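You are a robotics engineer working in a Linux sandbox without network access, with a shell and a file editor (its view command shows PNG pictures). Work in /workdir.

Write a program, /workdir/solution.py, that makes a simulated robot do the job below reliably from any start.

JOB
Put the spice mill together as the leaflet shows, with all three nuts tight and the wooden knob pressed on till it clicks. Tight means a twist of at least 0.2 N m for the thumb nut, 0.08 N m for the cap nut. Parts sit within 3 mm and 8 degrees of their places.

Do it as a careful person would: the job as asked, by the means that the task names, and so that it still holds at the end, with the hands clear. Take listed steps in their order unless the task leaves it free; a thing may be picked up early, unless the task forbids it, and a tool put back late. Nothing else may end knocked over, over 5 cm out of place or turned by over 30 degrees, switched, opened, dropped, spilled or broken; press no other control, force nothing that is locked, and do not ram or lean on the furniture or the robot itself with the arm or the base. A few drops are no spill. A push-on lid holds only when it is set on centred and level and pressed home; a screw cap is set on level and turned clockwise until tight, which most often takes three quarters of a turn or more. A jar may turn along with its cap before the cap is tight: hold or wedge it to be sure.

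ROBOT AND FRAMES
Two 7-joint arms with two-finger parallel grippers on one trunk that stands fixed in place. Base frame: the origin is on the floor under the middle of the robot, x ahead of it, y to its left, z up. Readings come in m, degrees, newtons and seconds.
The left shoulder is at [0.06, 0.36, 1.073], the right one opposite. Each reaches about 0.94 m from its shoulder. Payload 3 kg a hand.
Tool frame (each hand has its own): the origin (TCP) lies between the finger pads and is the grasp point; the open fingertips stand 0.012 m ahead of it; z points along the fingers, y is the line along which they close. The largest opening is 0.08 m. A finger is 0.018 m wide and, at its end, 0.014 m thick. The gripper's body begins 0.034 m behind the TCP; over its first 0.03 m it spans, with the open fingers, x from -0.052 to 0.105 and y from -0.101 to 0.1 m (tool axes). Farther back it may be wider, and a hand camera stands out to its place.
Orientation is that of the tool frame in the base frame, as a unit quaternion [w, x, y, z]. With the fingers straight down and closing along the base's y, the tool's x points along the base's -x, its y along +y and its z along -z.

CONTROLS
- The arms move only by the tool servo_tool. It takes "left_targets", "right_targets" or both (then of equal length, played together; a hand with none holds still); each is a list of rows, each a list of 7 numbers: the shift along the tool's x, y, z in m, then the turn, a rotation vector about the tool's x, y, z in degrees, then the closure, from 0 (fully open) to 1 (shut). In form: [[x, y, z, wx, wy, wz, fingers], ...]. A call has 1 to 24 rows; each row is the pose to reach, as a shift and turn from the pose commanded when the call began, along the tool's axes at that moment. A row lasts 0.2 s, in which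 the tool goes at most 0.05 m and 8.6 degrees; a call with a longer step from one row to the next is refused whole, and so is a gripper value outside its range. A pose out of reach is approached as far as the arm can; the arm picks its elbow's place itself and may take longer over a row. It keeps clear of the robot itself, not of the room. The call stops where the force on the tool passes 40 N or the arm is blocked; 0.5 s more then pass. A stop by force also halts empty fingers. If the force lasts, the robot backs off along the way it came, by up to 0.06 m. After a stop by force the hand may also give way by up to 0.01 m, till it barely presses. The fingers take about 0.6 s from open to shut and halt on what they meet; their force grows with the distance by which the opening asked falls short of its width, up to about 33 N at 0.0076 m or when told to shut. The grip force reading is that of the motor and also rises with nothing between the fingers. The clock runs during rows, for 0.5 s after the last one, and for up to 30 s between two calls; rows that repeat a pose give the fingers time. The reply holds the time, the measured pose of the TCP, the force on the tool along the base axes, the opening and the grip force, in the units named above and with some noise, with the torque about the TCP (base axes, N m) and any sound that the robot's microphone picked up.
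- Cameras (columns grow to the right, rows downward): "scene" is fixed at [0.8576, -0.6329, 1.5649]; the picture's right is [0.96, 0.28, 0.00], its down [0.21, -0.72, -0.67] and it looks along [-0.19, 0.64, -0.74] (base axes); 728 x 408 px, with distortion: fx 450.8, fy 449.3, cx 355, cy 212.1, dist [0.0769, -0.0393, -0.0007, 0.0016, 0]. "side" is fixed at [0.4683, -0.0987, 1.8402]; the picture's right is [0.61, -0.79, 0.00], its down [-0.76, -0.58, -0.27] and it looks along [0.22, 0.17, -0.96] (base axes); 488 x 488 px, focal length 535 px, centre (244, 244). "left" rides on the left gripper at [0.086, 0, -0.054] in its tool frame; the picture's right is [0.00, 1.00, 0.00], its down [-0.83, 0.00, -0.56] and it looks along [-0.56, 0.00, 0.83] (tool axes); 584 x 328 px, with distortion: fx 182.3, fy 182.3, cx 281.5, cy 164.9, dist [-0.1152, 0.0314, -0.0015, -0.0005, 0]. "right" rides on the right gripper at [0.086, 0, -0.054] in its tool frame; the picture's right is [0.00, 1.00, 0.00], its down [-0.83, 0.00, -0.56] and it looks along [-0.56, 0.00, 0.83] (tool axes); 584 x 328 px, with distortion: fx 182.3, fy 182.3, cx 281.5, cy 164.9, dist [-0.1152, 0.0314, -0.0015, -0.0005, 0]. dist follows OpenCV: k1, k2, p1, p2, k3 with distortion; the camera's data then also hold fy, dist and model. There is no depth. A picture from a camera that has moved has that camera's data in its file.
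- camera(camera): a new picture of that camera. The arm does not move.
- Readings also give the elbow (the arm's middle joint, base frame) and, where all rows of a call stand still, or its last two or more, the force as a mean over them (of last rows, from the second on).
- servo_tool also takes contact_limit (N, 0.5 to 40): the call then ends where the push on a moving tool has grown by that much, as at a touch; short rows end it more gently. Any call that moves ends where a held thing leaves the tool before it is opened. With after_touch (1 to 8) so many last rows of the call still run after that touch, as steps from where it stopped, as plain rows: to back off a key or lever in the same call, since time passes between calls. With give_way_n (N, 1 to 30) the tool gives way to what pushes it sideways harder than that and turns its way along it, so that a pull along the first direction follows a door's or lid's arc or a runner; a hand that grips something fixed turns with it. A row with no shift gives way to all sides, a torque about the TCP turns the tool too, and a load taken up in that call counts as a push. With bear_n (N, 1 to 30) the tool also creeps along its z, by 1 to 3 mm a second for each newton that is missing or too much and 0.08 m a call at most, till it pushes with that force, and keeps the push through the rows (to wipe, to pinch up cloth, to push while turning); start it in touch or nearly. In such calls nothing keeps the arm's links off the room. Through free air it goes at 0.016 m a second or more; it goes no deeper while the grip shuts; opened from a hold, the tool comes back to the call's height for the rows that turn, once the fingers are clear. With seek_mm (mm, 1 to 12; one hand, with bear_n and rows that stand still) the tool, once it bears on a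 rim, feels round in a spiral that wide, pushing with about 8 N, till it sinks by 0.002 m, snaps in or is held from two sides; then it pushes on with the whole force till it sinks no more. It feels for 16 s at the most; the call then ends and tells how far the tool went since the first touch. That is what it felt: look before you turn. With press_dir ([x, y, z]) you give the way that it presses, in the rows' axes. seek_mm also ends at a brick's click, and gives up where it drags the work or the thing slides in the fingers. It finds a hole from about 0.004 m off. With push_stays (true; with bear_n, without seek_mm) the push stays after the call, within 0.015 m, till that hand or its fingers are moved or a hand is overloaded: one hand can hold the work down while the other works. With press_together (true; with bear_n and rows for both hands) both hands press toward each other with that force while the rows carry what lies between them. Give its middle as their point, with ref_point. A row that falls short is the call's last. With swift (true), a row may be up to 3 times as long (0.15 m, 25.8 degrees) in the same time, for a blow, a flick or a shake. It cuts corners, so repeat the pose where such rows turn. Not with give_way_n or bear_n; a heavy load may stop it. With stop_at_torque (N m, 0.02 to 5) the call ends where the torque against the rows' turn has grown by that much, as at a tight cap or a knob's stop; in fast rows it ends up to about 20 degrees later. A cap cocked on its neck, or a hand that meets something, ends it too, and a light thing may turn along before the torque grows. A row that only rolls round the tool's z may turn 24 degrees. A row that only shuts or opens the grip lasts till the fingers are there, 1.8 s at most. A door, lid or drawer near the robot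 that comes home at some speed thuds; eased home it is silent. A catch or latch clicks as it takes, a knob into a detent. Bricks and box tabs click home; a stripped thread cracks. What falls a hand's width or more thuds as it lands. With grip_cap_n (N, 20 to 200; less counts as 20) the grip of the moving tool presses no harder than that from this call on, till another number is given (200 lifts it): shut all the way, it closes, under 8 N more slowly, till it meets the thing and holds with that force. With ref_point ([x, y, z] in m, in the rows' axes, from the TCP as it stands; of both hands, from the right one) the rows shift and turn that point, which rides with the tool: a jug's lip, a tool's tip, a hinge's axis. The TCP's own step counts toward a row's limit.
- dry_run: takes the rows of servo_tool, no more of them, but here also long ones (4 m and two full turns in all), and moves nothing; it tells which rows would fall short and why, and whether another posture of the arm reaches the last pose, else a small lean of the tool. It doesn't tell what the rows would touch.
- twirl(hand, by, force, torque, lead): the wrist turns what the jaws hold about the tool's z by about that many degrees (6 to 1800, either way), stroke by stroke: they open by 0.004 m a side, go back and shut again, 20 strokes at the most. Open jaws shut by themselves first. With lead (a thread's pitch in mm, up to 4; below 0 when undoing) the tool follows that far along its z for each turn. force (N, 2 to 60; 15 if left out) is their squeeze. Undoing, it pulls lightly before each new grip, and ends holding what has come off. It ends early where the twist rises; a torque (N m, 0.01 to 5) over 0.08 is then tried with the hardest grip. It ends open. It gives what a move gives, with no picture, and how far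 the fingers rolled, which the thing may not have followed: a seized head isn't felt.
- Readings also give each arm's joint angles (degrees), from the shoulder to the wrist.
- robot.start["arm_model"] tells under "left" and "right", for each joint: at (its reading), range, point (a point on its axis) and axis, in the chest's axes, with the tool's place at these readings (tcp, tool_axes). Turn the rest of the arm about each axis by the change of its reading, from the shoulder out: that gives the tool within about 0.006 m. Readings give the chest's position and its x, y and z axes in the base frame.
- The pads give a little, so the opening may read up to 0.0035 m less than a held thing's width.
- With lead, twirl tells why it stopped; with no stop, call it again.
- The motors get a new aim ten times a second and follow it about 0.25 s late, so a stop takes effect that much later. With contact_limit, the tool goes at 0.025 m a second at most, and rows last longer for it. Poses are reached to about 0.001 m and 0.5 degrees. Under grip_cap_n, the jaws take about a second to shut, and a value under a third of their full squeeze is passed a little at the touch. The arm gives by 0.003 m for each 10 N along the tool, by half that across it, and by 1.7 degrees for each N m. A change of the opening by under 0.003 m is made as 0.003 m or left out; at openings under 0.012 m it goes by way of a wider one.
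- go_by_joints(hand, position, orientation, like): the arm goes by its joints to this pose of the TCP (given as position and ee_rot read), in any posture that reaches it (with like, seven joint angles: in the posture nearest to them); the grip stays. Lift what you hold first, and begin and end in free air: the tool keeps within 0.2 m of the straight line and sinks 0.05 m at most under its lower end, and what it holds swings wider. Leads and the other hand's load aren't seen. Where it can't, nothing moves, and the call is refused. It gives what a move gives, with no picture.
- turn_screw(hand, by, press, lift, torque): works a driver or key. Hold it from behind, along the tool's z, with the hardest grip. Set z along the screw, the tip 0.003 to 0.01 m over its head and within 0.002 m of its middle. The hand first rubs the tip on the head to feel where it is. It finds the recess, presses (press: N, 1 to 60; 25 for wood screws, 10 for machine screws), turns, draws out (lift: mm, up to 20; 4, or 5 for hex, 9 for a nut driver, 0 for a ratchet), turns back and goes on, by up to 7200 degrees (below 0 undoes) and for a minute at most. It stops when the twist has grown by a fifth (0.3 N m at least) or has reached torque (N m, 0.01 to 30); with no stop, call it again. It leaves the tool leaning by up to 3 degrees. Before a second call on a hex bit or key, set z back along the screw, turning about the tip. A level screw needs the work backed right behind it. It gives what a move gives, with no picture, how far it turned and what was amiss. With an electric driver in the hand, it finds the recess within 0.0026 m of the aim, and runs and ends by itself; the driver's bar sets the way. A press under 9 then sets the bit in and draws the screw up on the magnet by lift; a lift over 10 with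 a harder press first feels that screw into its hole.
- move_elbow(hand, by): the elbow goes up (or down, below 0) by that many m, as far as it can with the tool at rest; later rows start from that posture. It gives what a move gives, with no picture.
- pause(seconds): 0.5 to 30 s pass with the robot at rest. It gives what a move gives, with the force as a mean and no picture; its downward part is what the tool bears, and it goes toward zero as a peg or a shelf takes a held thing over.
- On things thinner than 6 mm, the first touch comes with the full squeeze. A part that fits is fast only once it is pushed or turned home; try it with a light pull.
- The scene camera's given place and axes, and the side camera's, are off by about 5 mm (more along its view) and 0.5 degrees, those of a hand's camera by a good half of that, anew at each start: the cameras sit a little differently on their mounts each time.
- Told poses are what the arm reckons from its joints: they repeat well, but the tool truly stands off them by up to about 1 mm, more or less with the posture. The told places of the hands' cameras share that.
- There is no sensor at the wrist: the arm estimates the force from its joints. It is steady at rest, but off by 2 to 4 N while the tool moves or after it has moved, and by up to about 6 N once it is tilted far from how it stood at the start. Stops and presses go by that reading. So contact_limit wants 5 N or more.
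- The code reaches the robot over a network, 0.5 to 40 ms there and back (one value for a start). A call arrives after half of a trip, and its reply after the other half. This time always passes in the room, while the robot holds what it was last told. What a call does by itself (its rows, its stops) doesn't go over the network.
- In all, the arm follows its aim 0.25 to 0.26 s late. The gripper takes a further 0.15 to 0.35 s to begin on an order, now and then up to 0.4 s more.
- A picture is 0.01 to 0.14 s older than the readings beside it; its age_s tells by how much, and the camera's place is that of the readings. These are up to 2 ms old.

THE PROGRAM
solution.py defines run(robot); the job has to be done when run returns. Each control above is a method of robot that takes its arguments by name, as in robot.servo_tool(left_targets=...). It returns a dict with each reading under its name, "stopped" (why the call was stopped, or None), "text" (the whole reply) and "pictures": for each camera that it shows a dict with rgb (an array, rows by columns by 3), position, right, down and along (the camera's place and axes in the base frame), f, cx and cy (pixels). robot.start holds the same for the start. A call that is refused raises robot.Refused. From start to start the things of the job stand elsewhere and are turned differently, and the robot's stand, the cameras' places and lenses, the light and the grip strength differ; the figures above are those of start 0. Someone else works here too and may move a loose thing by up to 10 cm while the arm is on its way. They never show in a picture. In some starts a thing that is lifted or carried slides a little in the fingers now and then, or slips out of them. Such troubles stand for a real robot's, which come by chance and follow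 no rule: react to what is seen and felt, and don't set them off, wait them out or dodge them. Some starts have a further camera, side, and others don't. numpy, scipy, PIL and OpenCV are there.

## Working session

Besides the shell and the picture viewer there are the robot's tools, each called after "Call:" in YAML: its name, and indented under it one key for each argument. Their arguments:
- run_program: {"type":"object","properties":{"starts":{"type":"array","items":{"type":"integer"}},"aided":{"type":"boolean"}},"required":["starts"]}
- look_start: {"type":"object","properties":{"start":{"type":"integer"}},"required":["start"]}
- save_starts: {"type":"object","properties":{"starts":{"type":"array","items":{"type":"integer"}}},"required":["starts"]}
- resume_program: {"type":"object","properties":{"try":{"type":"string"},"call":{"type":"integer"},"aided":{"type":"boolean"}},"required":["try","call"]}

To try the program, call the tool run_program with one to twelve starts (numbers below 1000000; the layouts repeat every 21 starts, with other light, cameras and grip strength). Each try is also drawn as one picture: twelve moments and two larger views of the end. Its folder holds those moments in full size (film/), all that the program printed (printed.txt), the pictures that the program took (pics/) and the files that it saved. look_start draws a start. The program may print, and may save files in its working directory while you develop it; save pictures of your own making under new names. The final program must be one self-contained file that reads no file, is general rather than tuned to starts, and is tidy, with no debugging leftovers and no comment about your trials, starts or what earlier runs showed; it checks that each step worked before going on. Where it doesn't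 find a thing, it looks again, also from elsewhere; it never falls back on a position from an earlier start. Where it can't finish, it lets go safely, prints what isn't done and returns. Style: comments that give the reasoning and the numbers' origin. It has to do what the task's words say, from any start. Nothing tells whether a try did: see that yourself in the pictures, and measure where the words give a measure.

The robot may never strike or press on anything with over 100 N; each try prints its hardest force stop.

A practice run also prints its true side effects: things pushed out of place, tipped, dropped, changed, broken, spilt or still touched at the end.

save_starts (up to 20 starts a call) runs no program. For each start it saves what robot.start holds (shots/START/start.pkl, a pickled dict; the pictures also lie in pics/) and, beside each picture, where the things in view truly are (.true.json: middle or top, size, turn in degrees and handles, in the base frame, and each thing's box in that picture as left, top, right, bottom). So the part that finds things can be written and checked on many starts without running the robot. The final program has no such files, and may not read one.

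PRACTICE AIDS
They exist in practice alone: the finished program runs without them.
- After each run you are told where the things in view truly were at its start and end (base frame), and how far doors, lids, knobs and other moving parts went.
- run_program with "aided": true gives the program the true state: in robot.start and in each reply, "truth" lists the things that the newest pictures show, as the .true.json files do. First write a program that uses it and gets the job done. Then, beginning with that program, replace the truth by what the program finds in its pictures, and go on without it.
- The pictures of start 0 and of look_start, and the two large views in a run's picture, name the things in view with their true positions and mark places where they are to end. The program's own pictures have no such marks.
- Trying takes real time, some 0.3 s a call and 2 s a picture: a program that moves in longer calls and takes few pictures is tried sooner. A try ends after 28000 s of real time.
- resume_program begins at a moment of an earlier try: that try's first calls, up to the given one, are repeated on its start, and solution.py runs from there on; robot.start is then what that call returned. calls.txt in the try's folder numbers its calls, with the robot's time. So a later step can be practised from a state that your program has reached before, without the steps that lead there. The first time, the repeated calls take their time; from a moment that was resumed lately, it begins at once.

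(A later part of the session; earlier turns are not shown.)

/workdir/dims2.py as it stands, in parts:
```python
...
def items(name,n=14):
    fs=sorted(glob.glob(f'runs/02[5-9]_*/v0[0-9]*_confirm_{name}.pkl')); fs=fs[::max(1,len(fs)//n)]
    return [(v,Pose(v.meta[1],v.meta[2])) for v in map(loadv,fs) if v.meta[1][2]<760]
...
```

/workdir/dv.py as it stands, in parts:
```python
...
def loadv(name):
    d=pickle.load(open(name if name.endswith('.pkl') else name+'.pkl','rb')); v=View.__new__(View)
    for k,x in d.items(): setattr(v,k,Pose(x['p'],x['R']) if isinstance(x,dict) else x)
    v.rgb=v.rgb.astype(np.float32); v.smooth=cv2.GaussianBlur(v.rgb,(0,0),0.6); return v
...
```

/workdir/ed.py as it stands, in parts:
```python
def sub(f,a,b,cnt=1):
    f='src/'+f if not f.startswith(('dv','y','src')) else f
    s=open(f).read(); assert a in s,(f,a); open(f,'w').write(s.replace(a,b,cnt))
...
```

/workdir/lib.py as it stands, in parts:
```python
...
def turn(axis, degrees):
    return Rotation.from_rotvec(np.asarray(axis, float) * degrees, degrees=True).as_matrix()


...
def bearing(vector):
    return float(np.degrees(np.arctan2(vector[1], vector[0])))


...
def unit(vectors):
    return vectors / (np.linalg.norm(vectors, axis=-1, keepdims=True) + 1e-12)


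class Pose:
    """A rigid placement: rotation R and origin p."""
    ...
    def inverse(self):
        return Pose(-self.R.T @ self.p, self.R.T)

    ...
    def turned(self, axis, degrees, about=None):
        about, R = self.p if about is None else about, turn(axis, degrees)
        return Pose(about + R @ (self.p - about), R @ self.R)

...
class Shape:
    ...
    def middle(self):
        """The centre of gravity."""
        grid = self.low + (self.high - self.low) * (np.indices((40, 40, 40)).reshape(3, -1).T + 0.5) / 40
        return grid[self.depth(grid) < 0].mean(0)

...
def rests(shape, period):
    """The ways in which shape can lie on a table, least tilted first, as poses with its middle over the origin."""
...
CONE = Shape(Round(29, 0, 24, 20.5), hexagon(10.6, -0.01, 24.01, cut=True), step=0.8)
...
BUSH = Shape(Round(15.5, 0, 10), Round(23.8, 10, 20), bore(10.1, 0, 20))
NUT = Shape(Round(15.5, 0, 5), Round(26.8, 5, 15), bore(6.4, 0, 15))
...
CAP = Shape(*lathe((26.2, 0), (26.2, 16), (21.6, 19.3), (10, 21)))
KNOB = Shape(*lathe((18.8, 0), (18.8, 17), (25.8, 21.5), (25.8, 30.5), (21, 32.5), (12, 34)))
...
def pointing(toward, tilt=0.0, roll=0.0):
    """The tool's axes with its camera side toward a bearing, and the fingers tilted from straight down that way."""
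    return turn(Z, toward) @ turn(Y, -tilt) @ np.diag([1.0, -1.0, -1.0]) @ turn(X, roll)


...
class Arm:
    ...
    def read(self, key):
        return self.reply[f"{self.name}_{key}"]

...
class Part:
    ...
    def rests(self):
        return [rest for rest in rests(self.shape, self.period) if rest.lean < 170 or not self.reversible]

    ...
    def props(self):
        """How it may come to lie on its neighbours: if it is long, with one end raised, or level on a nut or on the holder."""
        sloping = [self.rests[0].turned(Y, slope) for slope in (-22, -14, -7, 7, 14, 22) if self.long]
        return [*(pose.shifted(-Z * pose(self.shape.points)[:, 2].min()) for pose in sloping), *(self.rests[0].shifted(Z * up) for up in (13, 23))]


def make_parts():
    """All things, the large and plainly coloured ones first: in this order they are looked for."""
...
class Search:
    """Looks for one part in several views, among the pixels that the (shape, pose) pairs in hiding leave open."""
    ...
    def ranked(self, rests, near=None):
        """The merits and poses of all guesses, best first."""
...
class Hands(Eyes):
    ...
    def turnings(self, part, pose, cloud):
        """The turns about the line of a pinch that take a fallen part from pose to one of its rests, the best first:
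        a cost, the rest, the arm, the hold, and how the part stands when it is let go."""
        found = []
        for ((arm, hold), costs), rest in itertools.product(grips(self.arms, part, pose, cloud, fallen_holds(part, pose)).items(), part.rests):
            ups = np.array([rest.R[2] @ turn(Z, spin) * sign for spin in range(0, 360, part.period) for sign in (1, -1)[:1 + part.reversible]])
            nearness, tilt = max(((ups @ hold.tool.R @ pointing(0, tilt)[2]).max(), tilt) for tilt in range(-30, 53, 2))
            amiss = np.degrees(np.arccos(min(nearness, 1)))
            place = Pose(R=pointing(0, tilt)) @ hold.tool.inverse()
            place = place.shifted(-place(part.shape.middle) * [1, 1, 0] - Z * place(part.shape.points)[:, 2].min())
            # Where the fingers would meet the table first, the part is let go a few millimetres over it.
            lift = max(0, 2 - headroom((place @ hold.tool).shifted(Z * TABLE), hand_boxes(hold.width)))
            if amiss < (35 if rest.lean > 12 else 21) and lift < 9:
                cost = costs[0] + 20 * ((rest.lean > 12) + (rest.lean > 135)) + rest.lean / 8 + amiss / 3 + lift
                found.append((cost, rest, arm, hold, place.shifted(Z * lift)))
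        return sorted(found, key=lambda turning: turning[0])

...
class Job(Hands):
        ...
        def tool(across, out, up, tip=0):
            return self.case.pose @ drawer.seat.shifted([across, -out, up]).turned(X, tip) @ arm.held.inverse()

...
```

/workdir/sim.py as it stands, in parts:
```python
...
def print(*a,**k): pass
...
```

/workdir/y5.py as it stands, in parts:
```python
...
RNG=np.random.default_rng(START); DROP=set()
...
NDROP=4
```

```bash
cd /workdir && ./mk.sh; python3 - <<'E'
from lib import *
for n,p in make_parts().items():
    if p.holds:
        print(n,[round(r.lean) for r in p.rests], p.shape.middle.round(1))
for sh in (NUT,BUSH,CAP,KNOB,CONE):
    pts=sh.points-sh.middle
    print([ (t,round(-(pts@turn(Y,t)[2]).min(),2)) for t in range(20,181,5)])
E
grep -h "truth.*tilt" runs/0[345]*/log.txt | grep -v "tilt [0-9] " | grep -o "truth [a-z ]* \[[^]]*\] tilt [0-9]*" | awk '{n=$2; if($3!~/\[/) n=n" "$3; print n, $NF}' | sort | uniq -c | awk '{printf "%s; ", $0}' | tr -s ' '; sed -n 60,159p src/f_find.py
```

```text
hopper [0, 74, 180] [ 0.  -0.  17.5]
shaft [92] [-0.  -0.  58.4]
drawer [0, 90, 90, 90, 175] [-0.  23.1 18. ]
bridge [0, 90] [ 0. -0.  5.]
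crank [0, 90, 90, 170] [41.2  0.   4.9]
spacer [0, 90] [0. 0. 6.]
ring [0, 90] [-0.  -0.  10.8]
bush [0, 68, 90, 180] [-0.  -0.  12.6]
thumb nut [0, 90, 180] [-0.  0.  9.]
second thumb nut [0, 90, 180] [-0.  0.  9.]
knob [0, 81, 180] [-0. -0. 19.]
cap nut [0, 90, 180] [ 0.  -0.   9.7]
cone [0, 100, 180] [ 0.  -0.  10.3]
[(20, np.float64(11.12)), (25, np.float64(11.45)), (30, np.float64(11.68)), (35, np.float64(11.83)), (40, np.float64(11.89)), (45, np.float64(12.31)), (50, np.float64(12.85)), (55, np.float64(13.28)), (60, np.float64(13.61)), (65, np.float64(13.84)), (70, np.float64(13.97)), (75, np.float64(13.98)), (80, np.float64(13.89)), (85, np.float64(13.7)), (90, np.float64(13.4)), (95, np.float64(13.87)), (100, np.float64(14.24)), (105, np.float64(14.49)), (110, np.float64(14.64)), (115, np.float64(14.67)), (120, np.float64(14.6)), (125, np.float64(14.41)), (130, np.float64(14.11)), (135, np.float64(13.71)), (140, np.float64(13.2)), (145, np.float64(12.59)), (150, np.float64(11.88)), (155, np.float64(11.09)), (160, np.float64(10.21)), (165, np.float64(9.25)), (170, np.float64(8.22)), (175, np.float64(7.13)), (180, np.float64(5.99))]
[(20, np.float64(14.54)), (25, np.float64(14.74)), (30, np.float64(14.83)), (35, np.float64(14.81)), (40, np.float64(14.67)), (45, np.float64(14.42)), (50, np.float64(14.07)), (55, np.float64(13.6)), (60, np.float64(13.04)), (65, np.float64(12.37)), (70, np.float64(12.09)), (75, np.float64(12.18)), (80, np.float64(12.18)), (85, np.float64(12.09)), (90, np.float64(11.9)), (95, np.float64(12.5)), (100, np.float64(13.0)), (105, np.float64(13.4)), (110, np.float64(13.7)), (115, np.float64(13.89)), (120, np.float64(13.98)), (125, np.float64(13.96)), (130, np.float64(13.84)), (135, np.float64(13.61)), (140, np.float64(13.28)), (145, np.float64(12.85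)), (150, np.float64(12.32)), (155, np.float64(11.69)), (160, np.float64(10.98)), (165, np.float64(10.18)), (170, np.float64(9.31)), (175, np.float64(8.36)), (180, np.float64(7.36))]
[(20, np.float64(13.64)), (25, np.float64(14.37)), (30, np.float64(14.99)), (35, np.float64(15.5)), (40, np.float64(15.89)), (45, np.float64(16.15)), (50, np.float64(16.3)), (55, np.float64(16.32)), (60, np.float64(16.22)), (65, np.float64(15.99)), (70, np.float64(15.64)), (75, np.float64(15.18)), (80, np.float64(14.59)), (85, np.float64(13.9)), (90, np.float64(13.1)), (95, np.float64(13.6)), (100, np.float64(13.99)), (105, np.float64(14.27)), (110, np.float64(14.45)), (115, np.float64(14.52)), (120, np.float64(14.47)), (125, np.float64(14.33)), (130, np.float64(14.41)), (135, np.float64(14.39)), (140, np.float64(14.26)), (145, np.float64(14.02)), (150, np.float64(13.67)), (155, np.float64(13.22)), (160, np.float64(12.67)), (165, np.float64(12.16)), (170, np.float64(11.95)), (175, np.float64(11.65)), (180, np.float64(11.25))]
[(20, np.float64(21.06)), (25, np.float64(21.19)), (30, np.float64(21.16)), (35, np.float64(20.96)), (40, np.float64(20.61)), (45, np.float64(20.1)), (50, np.float64(19.43)), (55, np.float64(18.62)), (60, np.float64(17.67)), (65, np.float64(16.58)), (70, np.float64(15.37)), (75, np.float64(14.03)), (80, np.float64(12.6)), (85, np.float64(12.67)), (90, np.float64(12.94)), (95, np.float64(13.9)), (100, np.float64(14.75)), (105, np.float64(15.48)), (110, np.float64(16.1)), (115, np.float64(16.6)), (120, np.float64(16.97)), (125, np.float64(17.21)), (130, np.float64(17.32)), (135, np.float64(17.3)), (140, np.float64(17.14)), (145, np.float64(17.12)), (150, np.float64(16.98)), (155, np.float64(16.71)), (160, np.float64(16.31)), (165, np.float64(16.07)), (170, np.float64(15.84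)), (175, np.float64(15.49)), (180, np.float64(15.02))]
[(20, np.float64(14.64)), (25, np.float64(15.47)), (30, np.float64(16.17)), (35, np.float64(16.76)), (40, np.float64(17.21)), (45, np.float64(17.54)), (50, np.float64(17.73)), (55, np.float64(17.79)), (60, np.float64(17.71)), (65, np.float64(17.5)), (70, np.float64(17.15)), (75, np.float64(16.67)), (80, np.float64(16.07)), (85, np.float64(15.34)), (90, np.float64(14.5)), (95, np.float64(13.55)), (100, np.float64(12.49)), (105, np.float64(13.45)), (110, np.float64(14.32)), (115, np.float64(15.08)), (120, np.float64(15.72)), (125, np.float64(16.25)), (130, np.float64(16.66)), (135, np.float64(16.93)), (140, np.float64(17.08)), (145, np.float64(17.1)), (150, np.float64(16.99)), (155, np.float64(16.74)), (160, np.float64(16.38)), (165, np.float64(15.88)), (170, np.float64(15.27)), (175, np.float64(14.54)), (180, np.float64(13.71))]
 1 bridge 13; 1 bridge 15; 4 bridge 180; 1 bridge 34; 1 bush 105; 1 bush 169; 1 bush 17; 1 bush 173; 1 bush 179; 2 bush 180; 1 bush 44; 1 bush 68; 2 bush 69; 3 bush 87; 1 cap nut 144; 1 cap nut 180; 2 cap nut 90; 1 cone 12; 4 cone 180; 1 cone 47; 1 cone 48; 1 cone 98; 20 crank 10; 7 crank 11; 1 crank 114; 13 crank 12; 16 crank 13; 1 crank 90; 1 crank 93; 1 drawer 11; 1 drawer 14; 1 hopper 145; 1 hopper 156; 1 hopper 22; 1 hopper 48; 4 hopper 75; 1 knob 137; 1 knob 178; 1 knob 180; 1 knob 44; 4 knob 79; 2 knob 81; 1 knob 82; 1 ring 179; 8 ring 180; 1 ring 20; 1 ring 36; 1 ring 53; 1 ring 78; 5 ring 90; 1 second thumb 177; 7 second thumb 180; 1 second thumb 39; 1 second thumb 66; 1 second thumb 89; 1 second thumb 91; 1 second thumb 92; 2 second thumb 93; 1 shaft 107; 1 shaft 71; 1 shaft 74; 1 shaft 90; 1 shaft 91; 18 shaft 92; 3 spacer 180; 1 spacer 90; 1 thumb nut 179; 4 thumb nut 180; 1 thumb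 nut 39; 1 thumb nut 90; 1 thumb nut 91; 1 thumb nut 92; 3 thumb nut 93;         for shape, pose in self.masked:
            for corners in shape.corners:
                cells = np.rint((pose(corners) - CELLS[0, 0])[:, 1::-1] / CELL).astype(np.int32)
                cv2.fillConvexPoly(taken, cv2.convexHull(cells), 1)
        if self.part.shape is SHAFT:  # the table's edges look like rods
            taken[:12] = taken[-12:] = taken[:, :12] = taken[:, -12:] = 1
        return taken == 0

    def swept(self, level):
        """The part's colour, and all that isn't table, laid onto a plane over the table.
        What truly lies in that plane falls onto itself from every view."""
        points, total = cv2.resize(CELLS, None, fx=0.25, fy=0.25, interpolation=cv2.INTER_AREA) + Z * level, 0
        for view, layers in zip(self.views, self.layers):
            pixels, weight = (cv2.resize(np.float32(coarse), CELLS.shape[1::-1]) for coarse in (view.project(points), view.worth(points)))
            total = total + cv2.remap(layers, pixels, None, cv2.INTER_LINEAR) * weight[..., None]
        return (total[..., i] / (total[..., 2] + 0.05) for i in (0, 1))

    def guesses(self, rest, near):
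        """Poses at the three best places for the footprint of the part at rest, each with the yaws that fit there."""
        skin = rest(self.part.shape.skin)
        colour, clutter = self.swept(np.percentile(skin[:, 2], 70))
        yaws = np.arange(0, self.part.period if rest.lean < 1 or rest.lean > 179 else 360, 10 if np.ptp(skin) > 60 else 15)
        scores = np.array([cv2.filter2D(colour, -1, inside) - 0.4 * cv2.filter2D(colour + clutter, -1, band)
                           for inside, band in (stencil(skin @ turn(Z, yaw).T) for yaw in yaws)])
        best = scores.max(0) * (self.vacant | (self.part.shape is CASE)) * (1 if near is None else np.hypot(*(CELLS - near)[..., :2].T).T < 50)
        peaks = np.argwhere((best == maximum_filter(best, 13)) & (best > max(0.03, 0.6 * best.max())))
        for i, j in sorted(peaks, key=lambda peak: -best[tuple(peak)])[:3]:
            window = np.s_[max(i - 5, 0):i + 6, max(j - 5, 0):j + 6]
            for yaw, score in zip(yaws, scores):
                if score[window].max() > (0.5 if self.part.shape is RING and rest.lean < 1 else 0.85) * best[i, j]:
                    yield Pose.upright(CELLS[window].reshape(-1, 3)[score[window].argmax()], yaw) @ rest

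    def judge(self, pose, propped=False):
        """Fit the edges from a guess; returns the merit, from 0 to 1, and the pose. Edges and colour count alike.
        A propped part's height is fitted too, and a long one's slope. That costs a little merit, and to sink into a neighbour more."""
        shape = self.part.shape
        middle, skin = pose(shape.middle), pose(shape.skin[::7])
        hiding = [(other, place) for other, place in self.hiding if flat(place.p - middle) < 200]
        worth = [view.shows(skin, hiding).mean() * view.worth(middle) for view in self.views]
        chosen = [i for i in np.argsort(worth)[-3:] if worth[i] > 0.3 * max(worth)]
        views, spins = [self.views[i] for i in chosen], self.part.period > 10 or 1 < pose.lean < 179
        # Steel is the colour of a shadow, which draws the guess aside.
        pose, quality = fit(views, shape, pose, on_top(8 if self.part.material == "steel" else 4) + [("spin", Z, 8, middle)] * spins, hiding)
        if propped:
            along = pose.R[:, 2 if shape is SHAFT else 0]
            side = unit(np.cross(Z, along))
            pose, quality = fit(views, shape, pose, [("slide", along, 8), ("slide", side, 0), ("slide", Z, 5), *[("spin", Z, 0, middle)] * spins,
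                                                     *[("spin", side, 4, middle)] * self.part.long], hiding)
        if self.part.astray:
            skin = pose(shape.skin)
            sunk = -min(0, skin[:, 2].min() - TABLE, *(other.depth(place.inverse()(skin)).min() for other, place in hiding))
            quality -= 0.06 * propped + max(sunk - 2, 0) / 20
        inside, outside = np.zeros(3), np.zeros(3)
        for i in chosen:
            mask = self.views[i].silhouette(shape, pose)
            inside += self.layers[i][mask > 0].sum(0)
            outside += self.layers[i][grown(mask, 4) > grown(mask, 1)].sum(0)
        return (quality + inside[0] / (inside[2] + 1) - outside[0] / (outside[2] + 1)) / 2, pose

    def ranked(self, rests, near=None):
        """The merits and poses of all guesses, best first."""
        def judged(guesses):
            return sorted(((*self.judge(pose, propped), propped) for pose, propped in guesses), key=lambda guess: -guess[0])

        found = judged((pose, rest in self.part.props) for rest in rests for pose in self.guesses(rest, near))
        if self.part.shape is SHAFT and near is not None:  # its long edges fit anywhere along it, and either way round
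            for _, pose, propped in found[:2]:
                along = pose.R[:, 2] * [1, 1, propped]
                ways = pose, pose.turned(unit(np.cross(Z, along)) if propped else Z, 180, pose([0, 0, 65]))
                found += judged((way.shifted(along * by), propped) for way in ways for by in range(-21, 22, 7))
        return sorted((guess[:2] for guess in found), key=lambda guess: -guess[0])

    def best(self, rests, near=None):
        return next(iter(self.ranked(rests, near)), (0, None))


def find_leaflet(views, hiding):
    """The leaflet's pose, or None: on its plane, and on no other, the print from all views falls together."""
    greys = [np.log(view.rgb.mean(2) + 10) for view in views]
    details = [(cv2.GaussianBlur(grey, (0, 0), 1.5) - cv2.GaussianBlur(grey, (0, 0), 6)) * view.uncovered(hiding) for view, grey in zip(views, greys)]

    def laid(pose, step, top):
        board = pose(np.stack(np.meshgrid(np.arange(-500, 501, step), [0], np.arange(25, top, 5.0)), -1)[0])
        return np.array([cv2.remap(detail, np.float32(view.project(board)), None, cv2.INTER_LINEAR) for view, detail in zip(views, details)])

    def agreement(pose):
        seen = laid(pose, 5, 130)
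        return (seen.sum(0) ** 2).sum() / (seen ** 2).sum()

    def standing(x, yaw):
        return Pose([x, 0, TABLE], turn(Z, yaw) @ turn(X, -LEAFLET_LEAN))

    x, yaw = max(itertools.product(range(860, 1050, 6), range(-110, -69, 3)), key=lambda option: agreement(standing(*option)))
    pose = max((standing(x + dx, yaw + by) for dx in range(-4, 5, 2) for by in (-1.5, 0, 1.5)), key=agreement)
    # Its two lowest rows of four drawings, 100 mm apart, tell where its middle is. A part beside it shows in one row at most.
    seen = laid(pose, 2, 180)
    rows = np.array_split(np.maximum(seen.sum(0) ** 2 - (seen ** 2).sum(0), 0), 2, axis=1)
    drawn = np.minimum(*(row.mean(1) for row in rows)) ** 0.25
    middle = np.convolve(drawn, 1 - np.cos(np.arange(201) * np.pi / 25), "same").argmax()
    return pose @ Pose(X * (2 * middle - 500)) if agreement(pose) > 2 else None
```

```bash
cd /workdir && cat y1.py; echo ------; cat y5.py; echo ------; cat dv.py; ls runs/050_start318 | head; ls runs/050_start318/pics | wc -l; ls *.py
```

```text
main=run
import os
START=int(os.getcwd().split('start')[-1]) if 'start' in os.getcwd() else -1
def run(robot):
    AIDED[0]='truth' in robot.start
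    print('cwd',os.getcwd())
    try: main(robot)
    except Exception: print(traceback.format_exc())
    builtins.print(open('log.txt').read().splitlines()[-1][:300], '| mishaps', open('log.txt').read().count('MISHAP'))
------

import os
START=int(os.getcwd().split('start')[-1]) if 'start' in os.getcwd() else -1
RNG=np.random.default_rng(START); DROP=set()
class GiveUp(BaseException): pass
_pick=Hands.pick
def pick(self,part,plan):
    ok=_pick(self,part,plan)
    if ok and part.name in DROP and not self.over_seat.__func__(self,type('P',(),dict(entry=part.entry,pose=plan.arm.pose@plan.arm.held,shape=part.shape,seat=part.seat))):
        DROP.discard(part.name); arm=plan.arm
        up=arm.pose.shifted(Z*(RNG.uniform(40,150)+(40 if part.name=='shaft' else 0)))
        while stretch(arm.shoulder,up)>690: up=up.shifted(-5*heading(bearing(up.p-arm.shoulder)))
        up=up.shifted((np.clip(up.p,[650,-300,0],[850,400,2000])-up.p))
        arm.move(arm.pose.shifted(Z*(up.p[2]-arm.pose.p[2]))); cloud=self.cloud(part)
        while self.clearance(arm,up,cloud)<20 and up.p[2]<1050: up=up.shifted(Z*10)
        self.go(arm,up)
        for _ in range(40):
            tilt=180-up.lean; spin=RNG.choice([-1,1])*RNG.uniform(25,70); end=up.turned(up.R[:,1],spin)
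            step=heading(RNG.uniform(0,360))*RNG.uniform(3,14)
            if strain(arm,end)<8 and min(self.clearance(arm,end.shifted(step*k),cloud) for k in (0,2,5))>15: break
        else: end=up; step=step*0
        arm.move(end); arm.closure=0.0
        arm.play([end.shifted(step*k) for k in range(1,6)]); arm.fingers(0)
        print('DROPPED',part.name,'from',end.p.round(),round(spin)); raise Mishap('forced drop')
    return ok
Hands.pick=pick
_survey=Eyes.survey
def survey(self):
    if self.setbacks>LIMIT: raise GiveUp()
    _survey(self)
Eyes.survey=survey; LIMIT=3
def try_fetch(job,part):
    plan=job.fetch(part,(job.case.pose@job.seat_of(part)).shifted(Z*part.short))
    job.set_down(plan.arm,part.taken_from); part.pose=Pose.upright(part.pose.p,part.pose.yaw)
def run(robot):
    AIDED[0]='truth' in robot.start; job=Job(robot); out=[]
    job.attempt(job.draw_case)
    others=[n for n,p in job.parts.items() if p.holds and n not in('shaft','drawer')]
    for name in (['drawer'] if RNG.random()<0.4 else [])+['shaft']+list(RNG.choice(others,NDROP,replace=False)):
        part=job.parts[name]; DROP.add(name); t0=max(a.reply['t'] for a in job.arms); print('=====',name)
        try:
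            if name=='shaft': ok=job.attempt(job.mount,part)
            elif name=='drawer': ok=job.attempt(job.slide_in,part) and job.attempt(job.push_home,part)
            else: ok=job.attempt(lambda:try_fetch(job,part))
        except GiveUp: ok=False
        except Exception: print(traceback.format_exc()); ok=False
        out.append(f"{name}:{'ok' if ok else 'FAIL'}{job.setbacks}"); print('RESULT',out[-1]); DROP.clear()
        if not ok:
            job.setbacks=0; job.finish()
            part.pose=part.pose or job.case.pose@part.seat; part.astray=False; part.seated=True
    job.finish(); builtins.print(' '.join(out))
NDROP=4
------

# ---------- dev harness ----------
import json, pickle, time, traceback
NAMES={'mill case':('case',(0,0,0)),'spice drawer':('drawer',(0,-28,0)),'mill shaft':('shaft',(0,0,0)),'cone burr':('cone',(0,0,0)),'ring burr':('ring',(0,0,0)),
 'brass hopper':('hopper',(0,0,0)),'iron bridge':('bridge',(0,0,0)),'bronze bush':('bush',(0,0,0)),'spacer ring':('spacer',(0,0,0)),'crank arm':('crank',(-42,0,0)),
 'thumb nut':('thumb nut',(0,0,0)),'cap nut':('cap nut',(0,0,0)),'wooden knob':('knob',(0,0,0)),'shaft holder':('holder',(0,0,0)),'mill leaflet':('leaflet',(0,0,0))}
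ORDER=['drawer','shaft','cone','ring','hopper','bridge','bush','thumb nut','second thumb nut','spacer','crank','cap nut','knob']
def truth(*rs):
    T={}; seen=set()
    for r in rs:
      for t in r.get('truth') or []:
        k=(t['name'],tuple(t['centre']))
        if t['name'] in NAMES and k not in seen:
            seen.add(k); n,off=NAMES[t['name']]
            P=Pose.upright([t['centre'][0]*1000,t['centre'][1]*1000,t['foot_top_z'][0]*1000],t['yaw'])@Pose(off); P.tilt=t['tilt']; P.top=t['foot_top_z'][1]*1000; P.raw=t
            T['second '+n if n in T and n=='thumb nut' else n]=P
    return T
def show(P): return f"{P.p.round(1)} yaw {P.yaw:.1f} lean {P.lean:.1f}"
def keep(v,name):
    pickle.dump({k:(dict(p=x.p,R=x.R) if isinstance(x,Pose) else x) for k,x in v.__dict__.items() if k not in('smooth','cache','tones')}|{'rgb':v.rgb.astype(np.uint8)},open(name+'.pkl','wb'))
def loadv(name):
    d=pickle.load(open(name if name.endswith('.pkl') else name+'.pkl','rb')); v=View.__new__(View)
    for k,x in d.items(): setattr(v,k,Pose(x['p'],x['R']) if isinstance(x,dict) else x)
    v.rgb=v.rgb.astype(np.float32); v.smooth=cv2.GaussianBlur(v.rgb,(0,0),0.6); return v
def overlay(v,items,name,s=3):
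    im=cv2.resize(v.rgb.astype(np.uint8),None,fx=s,fy=s,interpolation=cv2.INTER_CUBIC)
    for sh,pose in items:
        t=Trace(v,sh,pose,3,[i for i in items if i[0] is not sh])
        if len(t.points)==0: continue
        f,w=t.peaks(1.0)
        for (a,b),k in zip((t.pixels+0.5)*s-0.5,w*(abs(f)<1)): cv2.circle(im,(int(round(a)),int(round(b))),1,(0,255,0) if k>0.2 else (255,0,255),-1)
    cv2.imwrite(name+'.png',im[...,::-1])
Arm.squeeze=property(lambda a:a.read("grasp_force")); Arm.force=property(lambda a:np.array(a.reply.get(f"{a.name}_mean force",a.read("wrist_force"))))
def state(a):
    r=a.reply; stop=(r['stopped'] or '').split(':',1)[-1][:50]
    extra={k:v for k,v in r.items() if not k.startswith(('left_','right_','chest','stop')) and k not in('t','text','pictures','truth','arm_model') and 'allow a turn' not in k}
    return f"t={r['t']:.0f} p={a.pose.p.round(1)} F={a.force.round(1)} Mz={a.read('moment')[2]:.2f} w={a.width:.1f} g={a.squeeze} {stop} {extra or ''}"
COUNT=[0]; TRUE={}
def err(job,p,pose):
    G=min((TRUE[k] for k in TRUE if k.endswith(p.name.replace('second ',''))),key=lambda G:flat(G.p-pose.p),default=None)
    return '' if G is None else f"[err {flat(G.p-pose.p):.1f} {wrap(pose.yaw-G.yaw,p.period) if p.period>10 else 0:.0f}d tilt {G.tilt}]"
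def err2(p,pose):
    c=pose((p.shape.low+p.shape.high)/2); G=min((TRUE[k] for k in TRUE if k.endswith(p.name.replace('second ',''))),key=lambda G:flat(G.p-c),default=None)
    return '' if G is None else f"[err {(c-np.array(G.raw['centre'])*1000).round(1)} tilt {G.tilt}]"
def note(self,what,*x):
    COUNT[0]+=1; n=COUNT[0]
    if what=='plan':
        p,q=x; print(f"plan {p.name} at {show(p.pose)}:",q and f"{q.arm.name} cost {q.cost:.1f} tilt {180-(p.pose@q.grip).lean:.0f}->{180-(q.goal@q.grip).lean:.0f} wind {q.arm.winding(p.pose@q.grip):.0f}->{q.arm.winding(q.goal@q.grip):.0f} goal {show(q.goal)} t={max(a.reply['t'] for a in self.arms):.0f}")
    elif what=='confirm':
        v,p,pose,q=x; print(f"  #{n} confirm {p.name} moved {(pose.p-p.pose.p)[:2].round(1)} {wrap(pose.yaw-p.pose.yaw):.1f} lean {pose.lean:.0f} q {q:.2f}"); v.meta=(p.name,pose.p,pose.R,p.pose.p,p.pose.R); keep(v,f"v{n:03d}_confirm_{p.name}")
    elif what=='sight':
        v,a,pose,q,slid,sq=x; p0=a.pose@a.held; print(f"  #{n} sight {a.load.name} moved {(pose.p-p0.p).round(1)} {wrap(pose.yaw-p0.yaw):.1f} q {q:.2f} | slid {(slid.p-p0.p).round(1)} q {sq:.2f} w={a.width:.1f}")
        v.meta=(a.load.name,p0.p,p0.R,self.case.pose.p,self.case.pose.R); keep(v,f"v{n:03d}_sight_{a.load.name}")
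    elif what=='mount':
        a,case,q=x; print('mount',a.name,a.mount.p.round(2),Rotation.from_matrix(a.mount.R).as_rotvec(degrees=True).round(2),show(case),round(q,2))
    elif what=='survey':
        for i,v in enumerate(x[0]): keep(v,f"v{n:03d}_sv{i}")
        TRUE.clear(); TRUE.update(alltruth(self.robot,'left','scene','side')); print(f"#{n} survey t={max(a.reply['t'] for a in self.arms):.0f} cpu={time.process_time():.0f}",{k:(*P.p.round().astype(int).tolist(),P.tilt) for k,P in TRUE.items() if P.tilt>5 and k!='leaflet'})
        pickle.dump({k:(P.p,P.R,P.raw) for k,P in TRUE.items()},open(f"v{n:03d}_truth.pkl",'wb'))
    elif what=='found':
        p,m,pose=x; print(f"  found {p.name} {m:.2f}",pose and show(pose)+err(self,p,pose))
    elif what=='examined':
        p,m,pose,V=x; TRUE.update(alltruth(self.robot,self.working[0].name)); print(f"  #{n} examined {p.name} {m:.2f}",pose and show(pose)+err2(p,pose))
        for i,v in enumerate(V): v.meta=(p.name,*((pose.p,pose.R) if pose else ())); keep(v,f"v{n:03d}_ex{i}")
    elif what=='inspect':
        v,p,pose,high,q=x; print(f"  #{n} inspect {p.name} high {high:.1f} lean {pose.lean:.0f} q {q:.2f}"); v.meta=(p.name,pose.p,pose.R); keep(v,f"v{n:03d}_inspect_{p.name}")
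    elif what=='mishap':
        print('MISHAP',repr(x[0]),[state(a) for a in self.working]); 
        if not isinstance(x[0],(Mishap,self.robot.Refused)): print(traceback.format_exc())
        for a in self.working:
            keep(a.look(),f"v{n:03d}_mishap_{a.name}")
            if a.load: tell(self,a.load.name,cams=(a.name,'scene','side'))
    elif what=='done':
        print('DONE',x[0][0],f"t={max(a.reply['t'] for a in self.arms):.0f}")
        if AIDED[0]: tell(self,x[0][2].name if len(x[0])>2 else 'case',*(('shaft','cone') if 'crank' in x[0][0] and 'turn' in x[0][0] else ()),cams=('scene',))
        if AIDED[0] and (self.parts['thumb nut'].turned or 'tighten' in x[0][0]):
            T=alltruth(self.robot,'scene'); Y_=lambda a,b: round(wrap(T[a].yaw-T[b].yaw)) if a in T and b in T else None
            print('    REL',x[0][0],'| nuts',sorted((round(T[k].p[1]),Y_(k,'case')) for k in T if 'thumb' in k and 'case' in T),'| cap-shaft',Y_('cap nut','shaft'),'crank-shaft',Y_('crank','shaft'))
        hook(self,x[0])
    else:
        print(' ',what,*[state(i) if isinstance(i,Arm) else i.name if isinstance(i,Part) else show(i) if isinstance(i,Pose) else np.round(i,2) if isinstance(i,(float,np.ndarray)) else i for i in x])
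Bench.note=note; AIDED=[False]
def hook(job,step): pass
def alltruth(robot,*cams):
    rs=[]
    for c in cams or ('scene','side'):
        try: rs.append(robot.camera(camera=c))
        except robot.Refused: pass
    return truth(*rs)
def tell(job,*names,cams=()):
    T=alltruth(job.robot,*cams)
    for n in names:
        for m in T:
            if m.endswith(n.replace('second ','')):
                P=T[m]; C=T.get('case',job.case.pose); print('    truth',m,P.p.round(1),'tilt',P.tilt,'| in case',(C.inverse()@P).p.round(1),round(wrap(P.yaw-C.yaw)))
    return T

_servo=Arm.servo
def servo(self,rows,**o):
    ok=_servo(self,rows,**o); r=self.reply
    if self.short or 'passed' in str(r['stopped']) or 'blocked' in str(r['stopped']) or 'thud' in str(r.get('heard')):
        print('  !!',self.name,'<'.join(f.name for f in traceback.extract_stack()[-7:-1][::-1]),state(self),self.read('joint angles'))
    return ok
Arm.servo=servo
import builtins
LOG=[]
def print(*a,**k):
    if not LOG: LOG.append(open('log.txt','w'))
    builtins.print(*a,file=LOG[0],flush=True)

_unwind=Arm.unwind
def unwind(self,goal):
    real=self.robot
    class Spy:
        Refused=real.Refused
        def go_by_joints(s,**k):
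            try: return real.go_by_joints(**k)
            except real.Refused as e: print('  REFUSED',str(e)[:300]); raise
    self.robot=Spy()
    try: return _unwind(self,goal)
    finally: self.robot=real
Arm.unwind=unwind
calls.txt
film
film.png
log.txt
pics
printed.txt
solution.py
v001_sv0.pkl
v001_sv1.pkl
v001_sv10.pkl
852
ba.py
base0.py
crop.py
crop2.py
d1.py
d2.py
d3.py
dev.py
dims.py
dims2.py
ds.py
dv.py
e1.py
e2.py
e3.py
e4.py
e5.py
e_.py
ed.py
emb.py
final.py
final_solution.py
land.py
lib.py
mont.py
mt.py
ov.py
rect.py
sim.py
solution.py
sv.py
t1.py
t10.py
t11.py
t12.py
t13.py
t14.py
t15.py
t16.py
t17.py
t18.py
t19.py
t2.py
t20.py
t21.py
t22.py
t23.py
t24.py
t25.py
t26.py
t27.py
t28.py
t29.py
t3.py
t30.py
t31.py
t32.py
t33.py
t34.py
t35.py
t36.py
t37.py
t38.py
t39.py
t4.py
t40.py
t41.py
t42.py
t43.py
t44.py
t45.py
t46.py
t47.py
t48.py
t49.py
t5.py
t6.py
t7.py
t8.py
t9.py
tf.py
tplan.py
tplan2.py
tv.py
x1.py
x10.py
x11.py
x12.py
x2.py
x3.py
x4.py
x5.py
x6.py
x7.py
x8.py
x9.py
xb.py
xc.py
y1.py
y2.py
y3.py
y4.py
y5.py
y6.py
y7.py
```

```bash
cd /workdir && cp -r src src_050 && cat > e_.py <<'E'
from ed import *
sub('e_plan.py','''        """How it may come to lie on its neighbours: if it is long, with one end raised, or level on a nut or on the holder."""
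        sloping = [self.rests[0].turned(Y, slope) for slope in (-22, -14, -7, 7, 14, 22) if self.long]
''','''        """How else it may come to lie: a long part with one end raised by a neighbour, a thumb nut poised
        on the rims of its neck and its head, and any part level on a nut or on the holder."""
        sloping = [self.rests[0].turned(Y, slope) for slope in ((-22, -14, -7, 7, 14, 22) if self.long else (40,) * (self.shape is NUT))]
''')
sub('i_hands.py','''            nearness, tilt = max(((ups @ hold.tool.R @ pointing(0, tilt)[2]).max(), tilt) for tilt in range(-30, 53, 2))
            amiss = np.degrees(np.arccos(min(nearness, 1)))
            place = Pose(R=pointing(0, tilt)) @ hold.tool.inverse()
''','''            nearness, tilt = max(((ups @ hold.tool.R @ pointing(0, tilt)[2]).max(), tilt) for tilt in range(-30, 53, 2))
            amiss = np.degrees(np.arccos(min(nearness, 1)))
            place = Pose(R=pointing(0, tilt)) @ hold.tool.inverse()
''')
sub('i_hands.py','''                cost = costs[0] + 20 * ((rest.lean > 12) + (rest.lean > 135)) + rest.lean / 8 + amiss / 3 + lift
''','''                cost = costs[0] + 20 * ((rest.lean > 12) + (rest.lean > 135)) + rest.lean / 8 + amiss / 3 + lift
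                cost += 15 * (amiss > 3 and not topples(part.shape, place.R[2], ups[np.argmax(ups @ place.R[2])]))
''')
open('src/a_geom.py','a').write('''

def topples(shape, up, rest):
    """Whether shape, let go with its direction up on top, topples until rest is on top. Its middle has to sink
    all the way, also from 6 degrees farther off: so much it may turn as the fingers leave it."""
    axis, angle = unit(np.cross(rest, up)), np.degrees(np.arccos(up @ rest))
    ups = np.array([turn(axis, by) @ rest for by in np.linspace(angle + 6, 0, 12)])
    return (np.diff(((shape.points - shape.middle) @ ups.T).min(0)) > 0).all()
''')
E
python3 e_.py && ./mk.sh && sed -n 1,60p src/a_geom.py && ls runs/050_start318/v355* && python3 - <<'E'
exec(open('lib.py').read()+open('dv.py').read().replace("def print(*a,**k):","def print_(*a,**k):"))
import glob
P=make_parts(); nut=P['thumb nut']; nut.astray=True
for n in (355,131,141,335,388,294):
    V=[loadv(f) for f in sorted(glob.glob(f'runs/050_start318/v{n}_ex*.pkl'))]
    m=V[0].meta; spot=np.array([*m[1][:2],740])
    R=Search(V,nut,[]).ranked(nut.rests+nut.props,spot)
    seen=set(); out=[]
    for q,p in R:
        if round(p.lean) not in seen: seen.add(round(p.lean)); out.append((round(q,2),round(p.lean),p(NUT.middle).round(1).tolist(),round(bearing(p.R[:,2]))))
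    print(n,out)
E
```

```text
import itertools
from functools import cached_property

import cv2
import numpy as np
from scipy.ndimage import binary_fill_holes, map_coordinates, maximum_filter
from scipy.optimize import least_squares
from scipy.spatial import Delaunay, cKDTree
from scipy.spatial.transform import Rotation

# Lengths are millimetres and angles degrees throughout; only class Arm speaks metres to the robot.
X, Y, Z = np.eye(3)


def turn(axis, degrees):
    return Rotation.from_rotvec(np.asarray(axis, float) * degrees, degrees=True).as_matrix()


def heading(degrees):
    return np.array([np.cos(np.radians(degrees)), np.sin(np.radians(degrees)), 0.0])


def bearing(vector):
    return float(np.degrees(np.arctan2(vector[1], vector[0])))


def wrap(degrees, period=360.0):
    return (degrees + period / 2) % period - period / 2


def flat(vector):
    return float(np.hypot(vector[0], vector[1]))


def unit(vectors):
    return vectors / (np.linalg.norm(vectors, axis=-1, keepdims=True) + 1e-12)


class Pose:
    """A rigid placement: rotation R and origin p."""

    def __init__(self, p=(0, 0, 0), R=np.eye(3)):
        self.p, self.R = np.array(p, float), np.array(R, float)

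    @staticmethod
    def upright(p, yaw=0.0):
        return Pose(p, turn(Z, yaw))

    def __matmul__(self, other):
        return Pose(self.p + self.R @ other.p, self.R @ other.R)

    def __call__(self, points):
        return np.asarray(points, float) @ self.R.T + self.p

    def inverse(self):
        return Pose(-self.R.T @ self.p, self.R.T)

    def shifted(self, by):
        return Pose(self.p + by, self.R)

runs/050_start318/v355_ex0.pkl
runs/050_start318/v355_ex1.pkl
runs/050_start318/v355_ex2.pkl
355 [(np.float64(0.85), 40, [729.9, -234.9, 751.3], -46), (np.float64(0.71), 0, [730.4, -235.3, 749.0], 0), (np.float64(0.57), 180, [730.9, -235.4, 746.0], 0), (np.float64(0.56), 90, [729.4, -235.0, 753.4], -13)]
131 [(np.float64(0.83), 180, [736.4, -164.8, 746.0], 0), (np.float64(0.64), 0, [736.0, -164.3, 749.0], 0), (np.float64(0.61), 40, [736.3, -164.8, 746.3], 29), (np.float64(0.52), 90, [734.0, -165.8, 753.4], 21)]
141 [(np.float64(0.8), 180, [753.6, -167.8, 746.0], 0), (np.float64(0.64), 0, [753.1, -167.7, 749.0], 0), (np.float64(0.59), 40, [752.6, -167.6, 750.1], 28), (np.float64(0.5), 90, [752.7, -169.1, 753.4], 69)]
335 [(np.float64(0.76), 90, [707.6, -229.6, 753.4], -180), (np.float64(0.51), 40, [707.3, -229.7, 752.2], -5), (np.float64(0.49), 0, [705.9, -229.3, 749.0], 0), (np.float64(0.48), 180, [709.1, -229.8, 746.0], 0)]
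388 [(np.float64(0.59), 0, [628.0, 161.0, 749.0], 0), (np.float64(0.55), 40, [647.1, 164.7, 750.6], -79), (np.float64(0.54), 90, [651.5, 163.3, 753.4], 173), (np.float64(0.49), 180, [647.1, 165.0, 746.0], 0)]
294 [(np.float64(0.8), 180, [693.8, -229.5, 746.0], 0), (np.float64(0.61), 0, [693.3, -229.6, 749.0], 0), (np.float64(0.58), 40, [693.3, -230.5, 748.1], 129), (np.float64(0.48), 90, [691.4, -229.2, 753.4], -20)]
```

```bash
cd /workdir && cat > e_.py <<'E'
from ed import *
sub('a_geom.py','np.linspace(angle + 6, 0, 12)','np.linspace(angle + 6, 2, 12)')
E
python3 e_.py && ./mk.sh && python3 - <<'E'
s=open('y5.py').read()
s=s.replace("(['drawer'] if RNG.random()<0.4 else [])+['shaft']+list(RNG.choice(others,NDROP,replace=False))","['thumb nut','second thumb nut']+list(RNG.choice(['cap nut','bush','cone','knob'],2,replace=False))")
s=s.replace("LIMIT=3","LIMIT=2")
open('y8.py','w').write(s)
E
cat lib.py dv.py y8.py > solution.py
```

```text
(no output)
```

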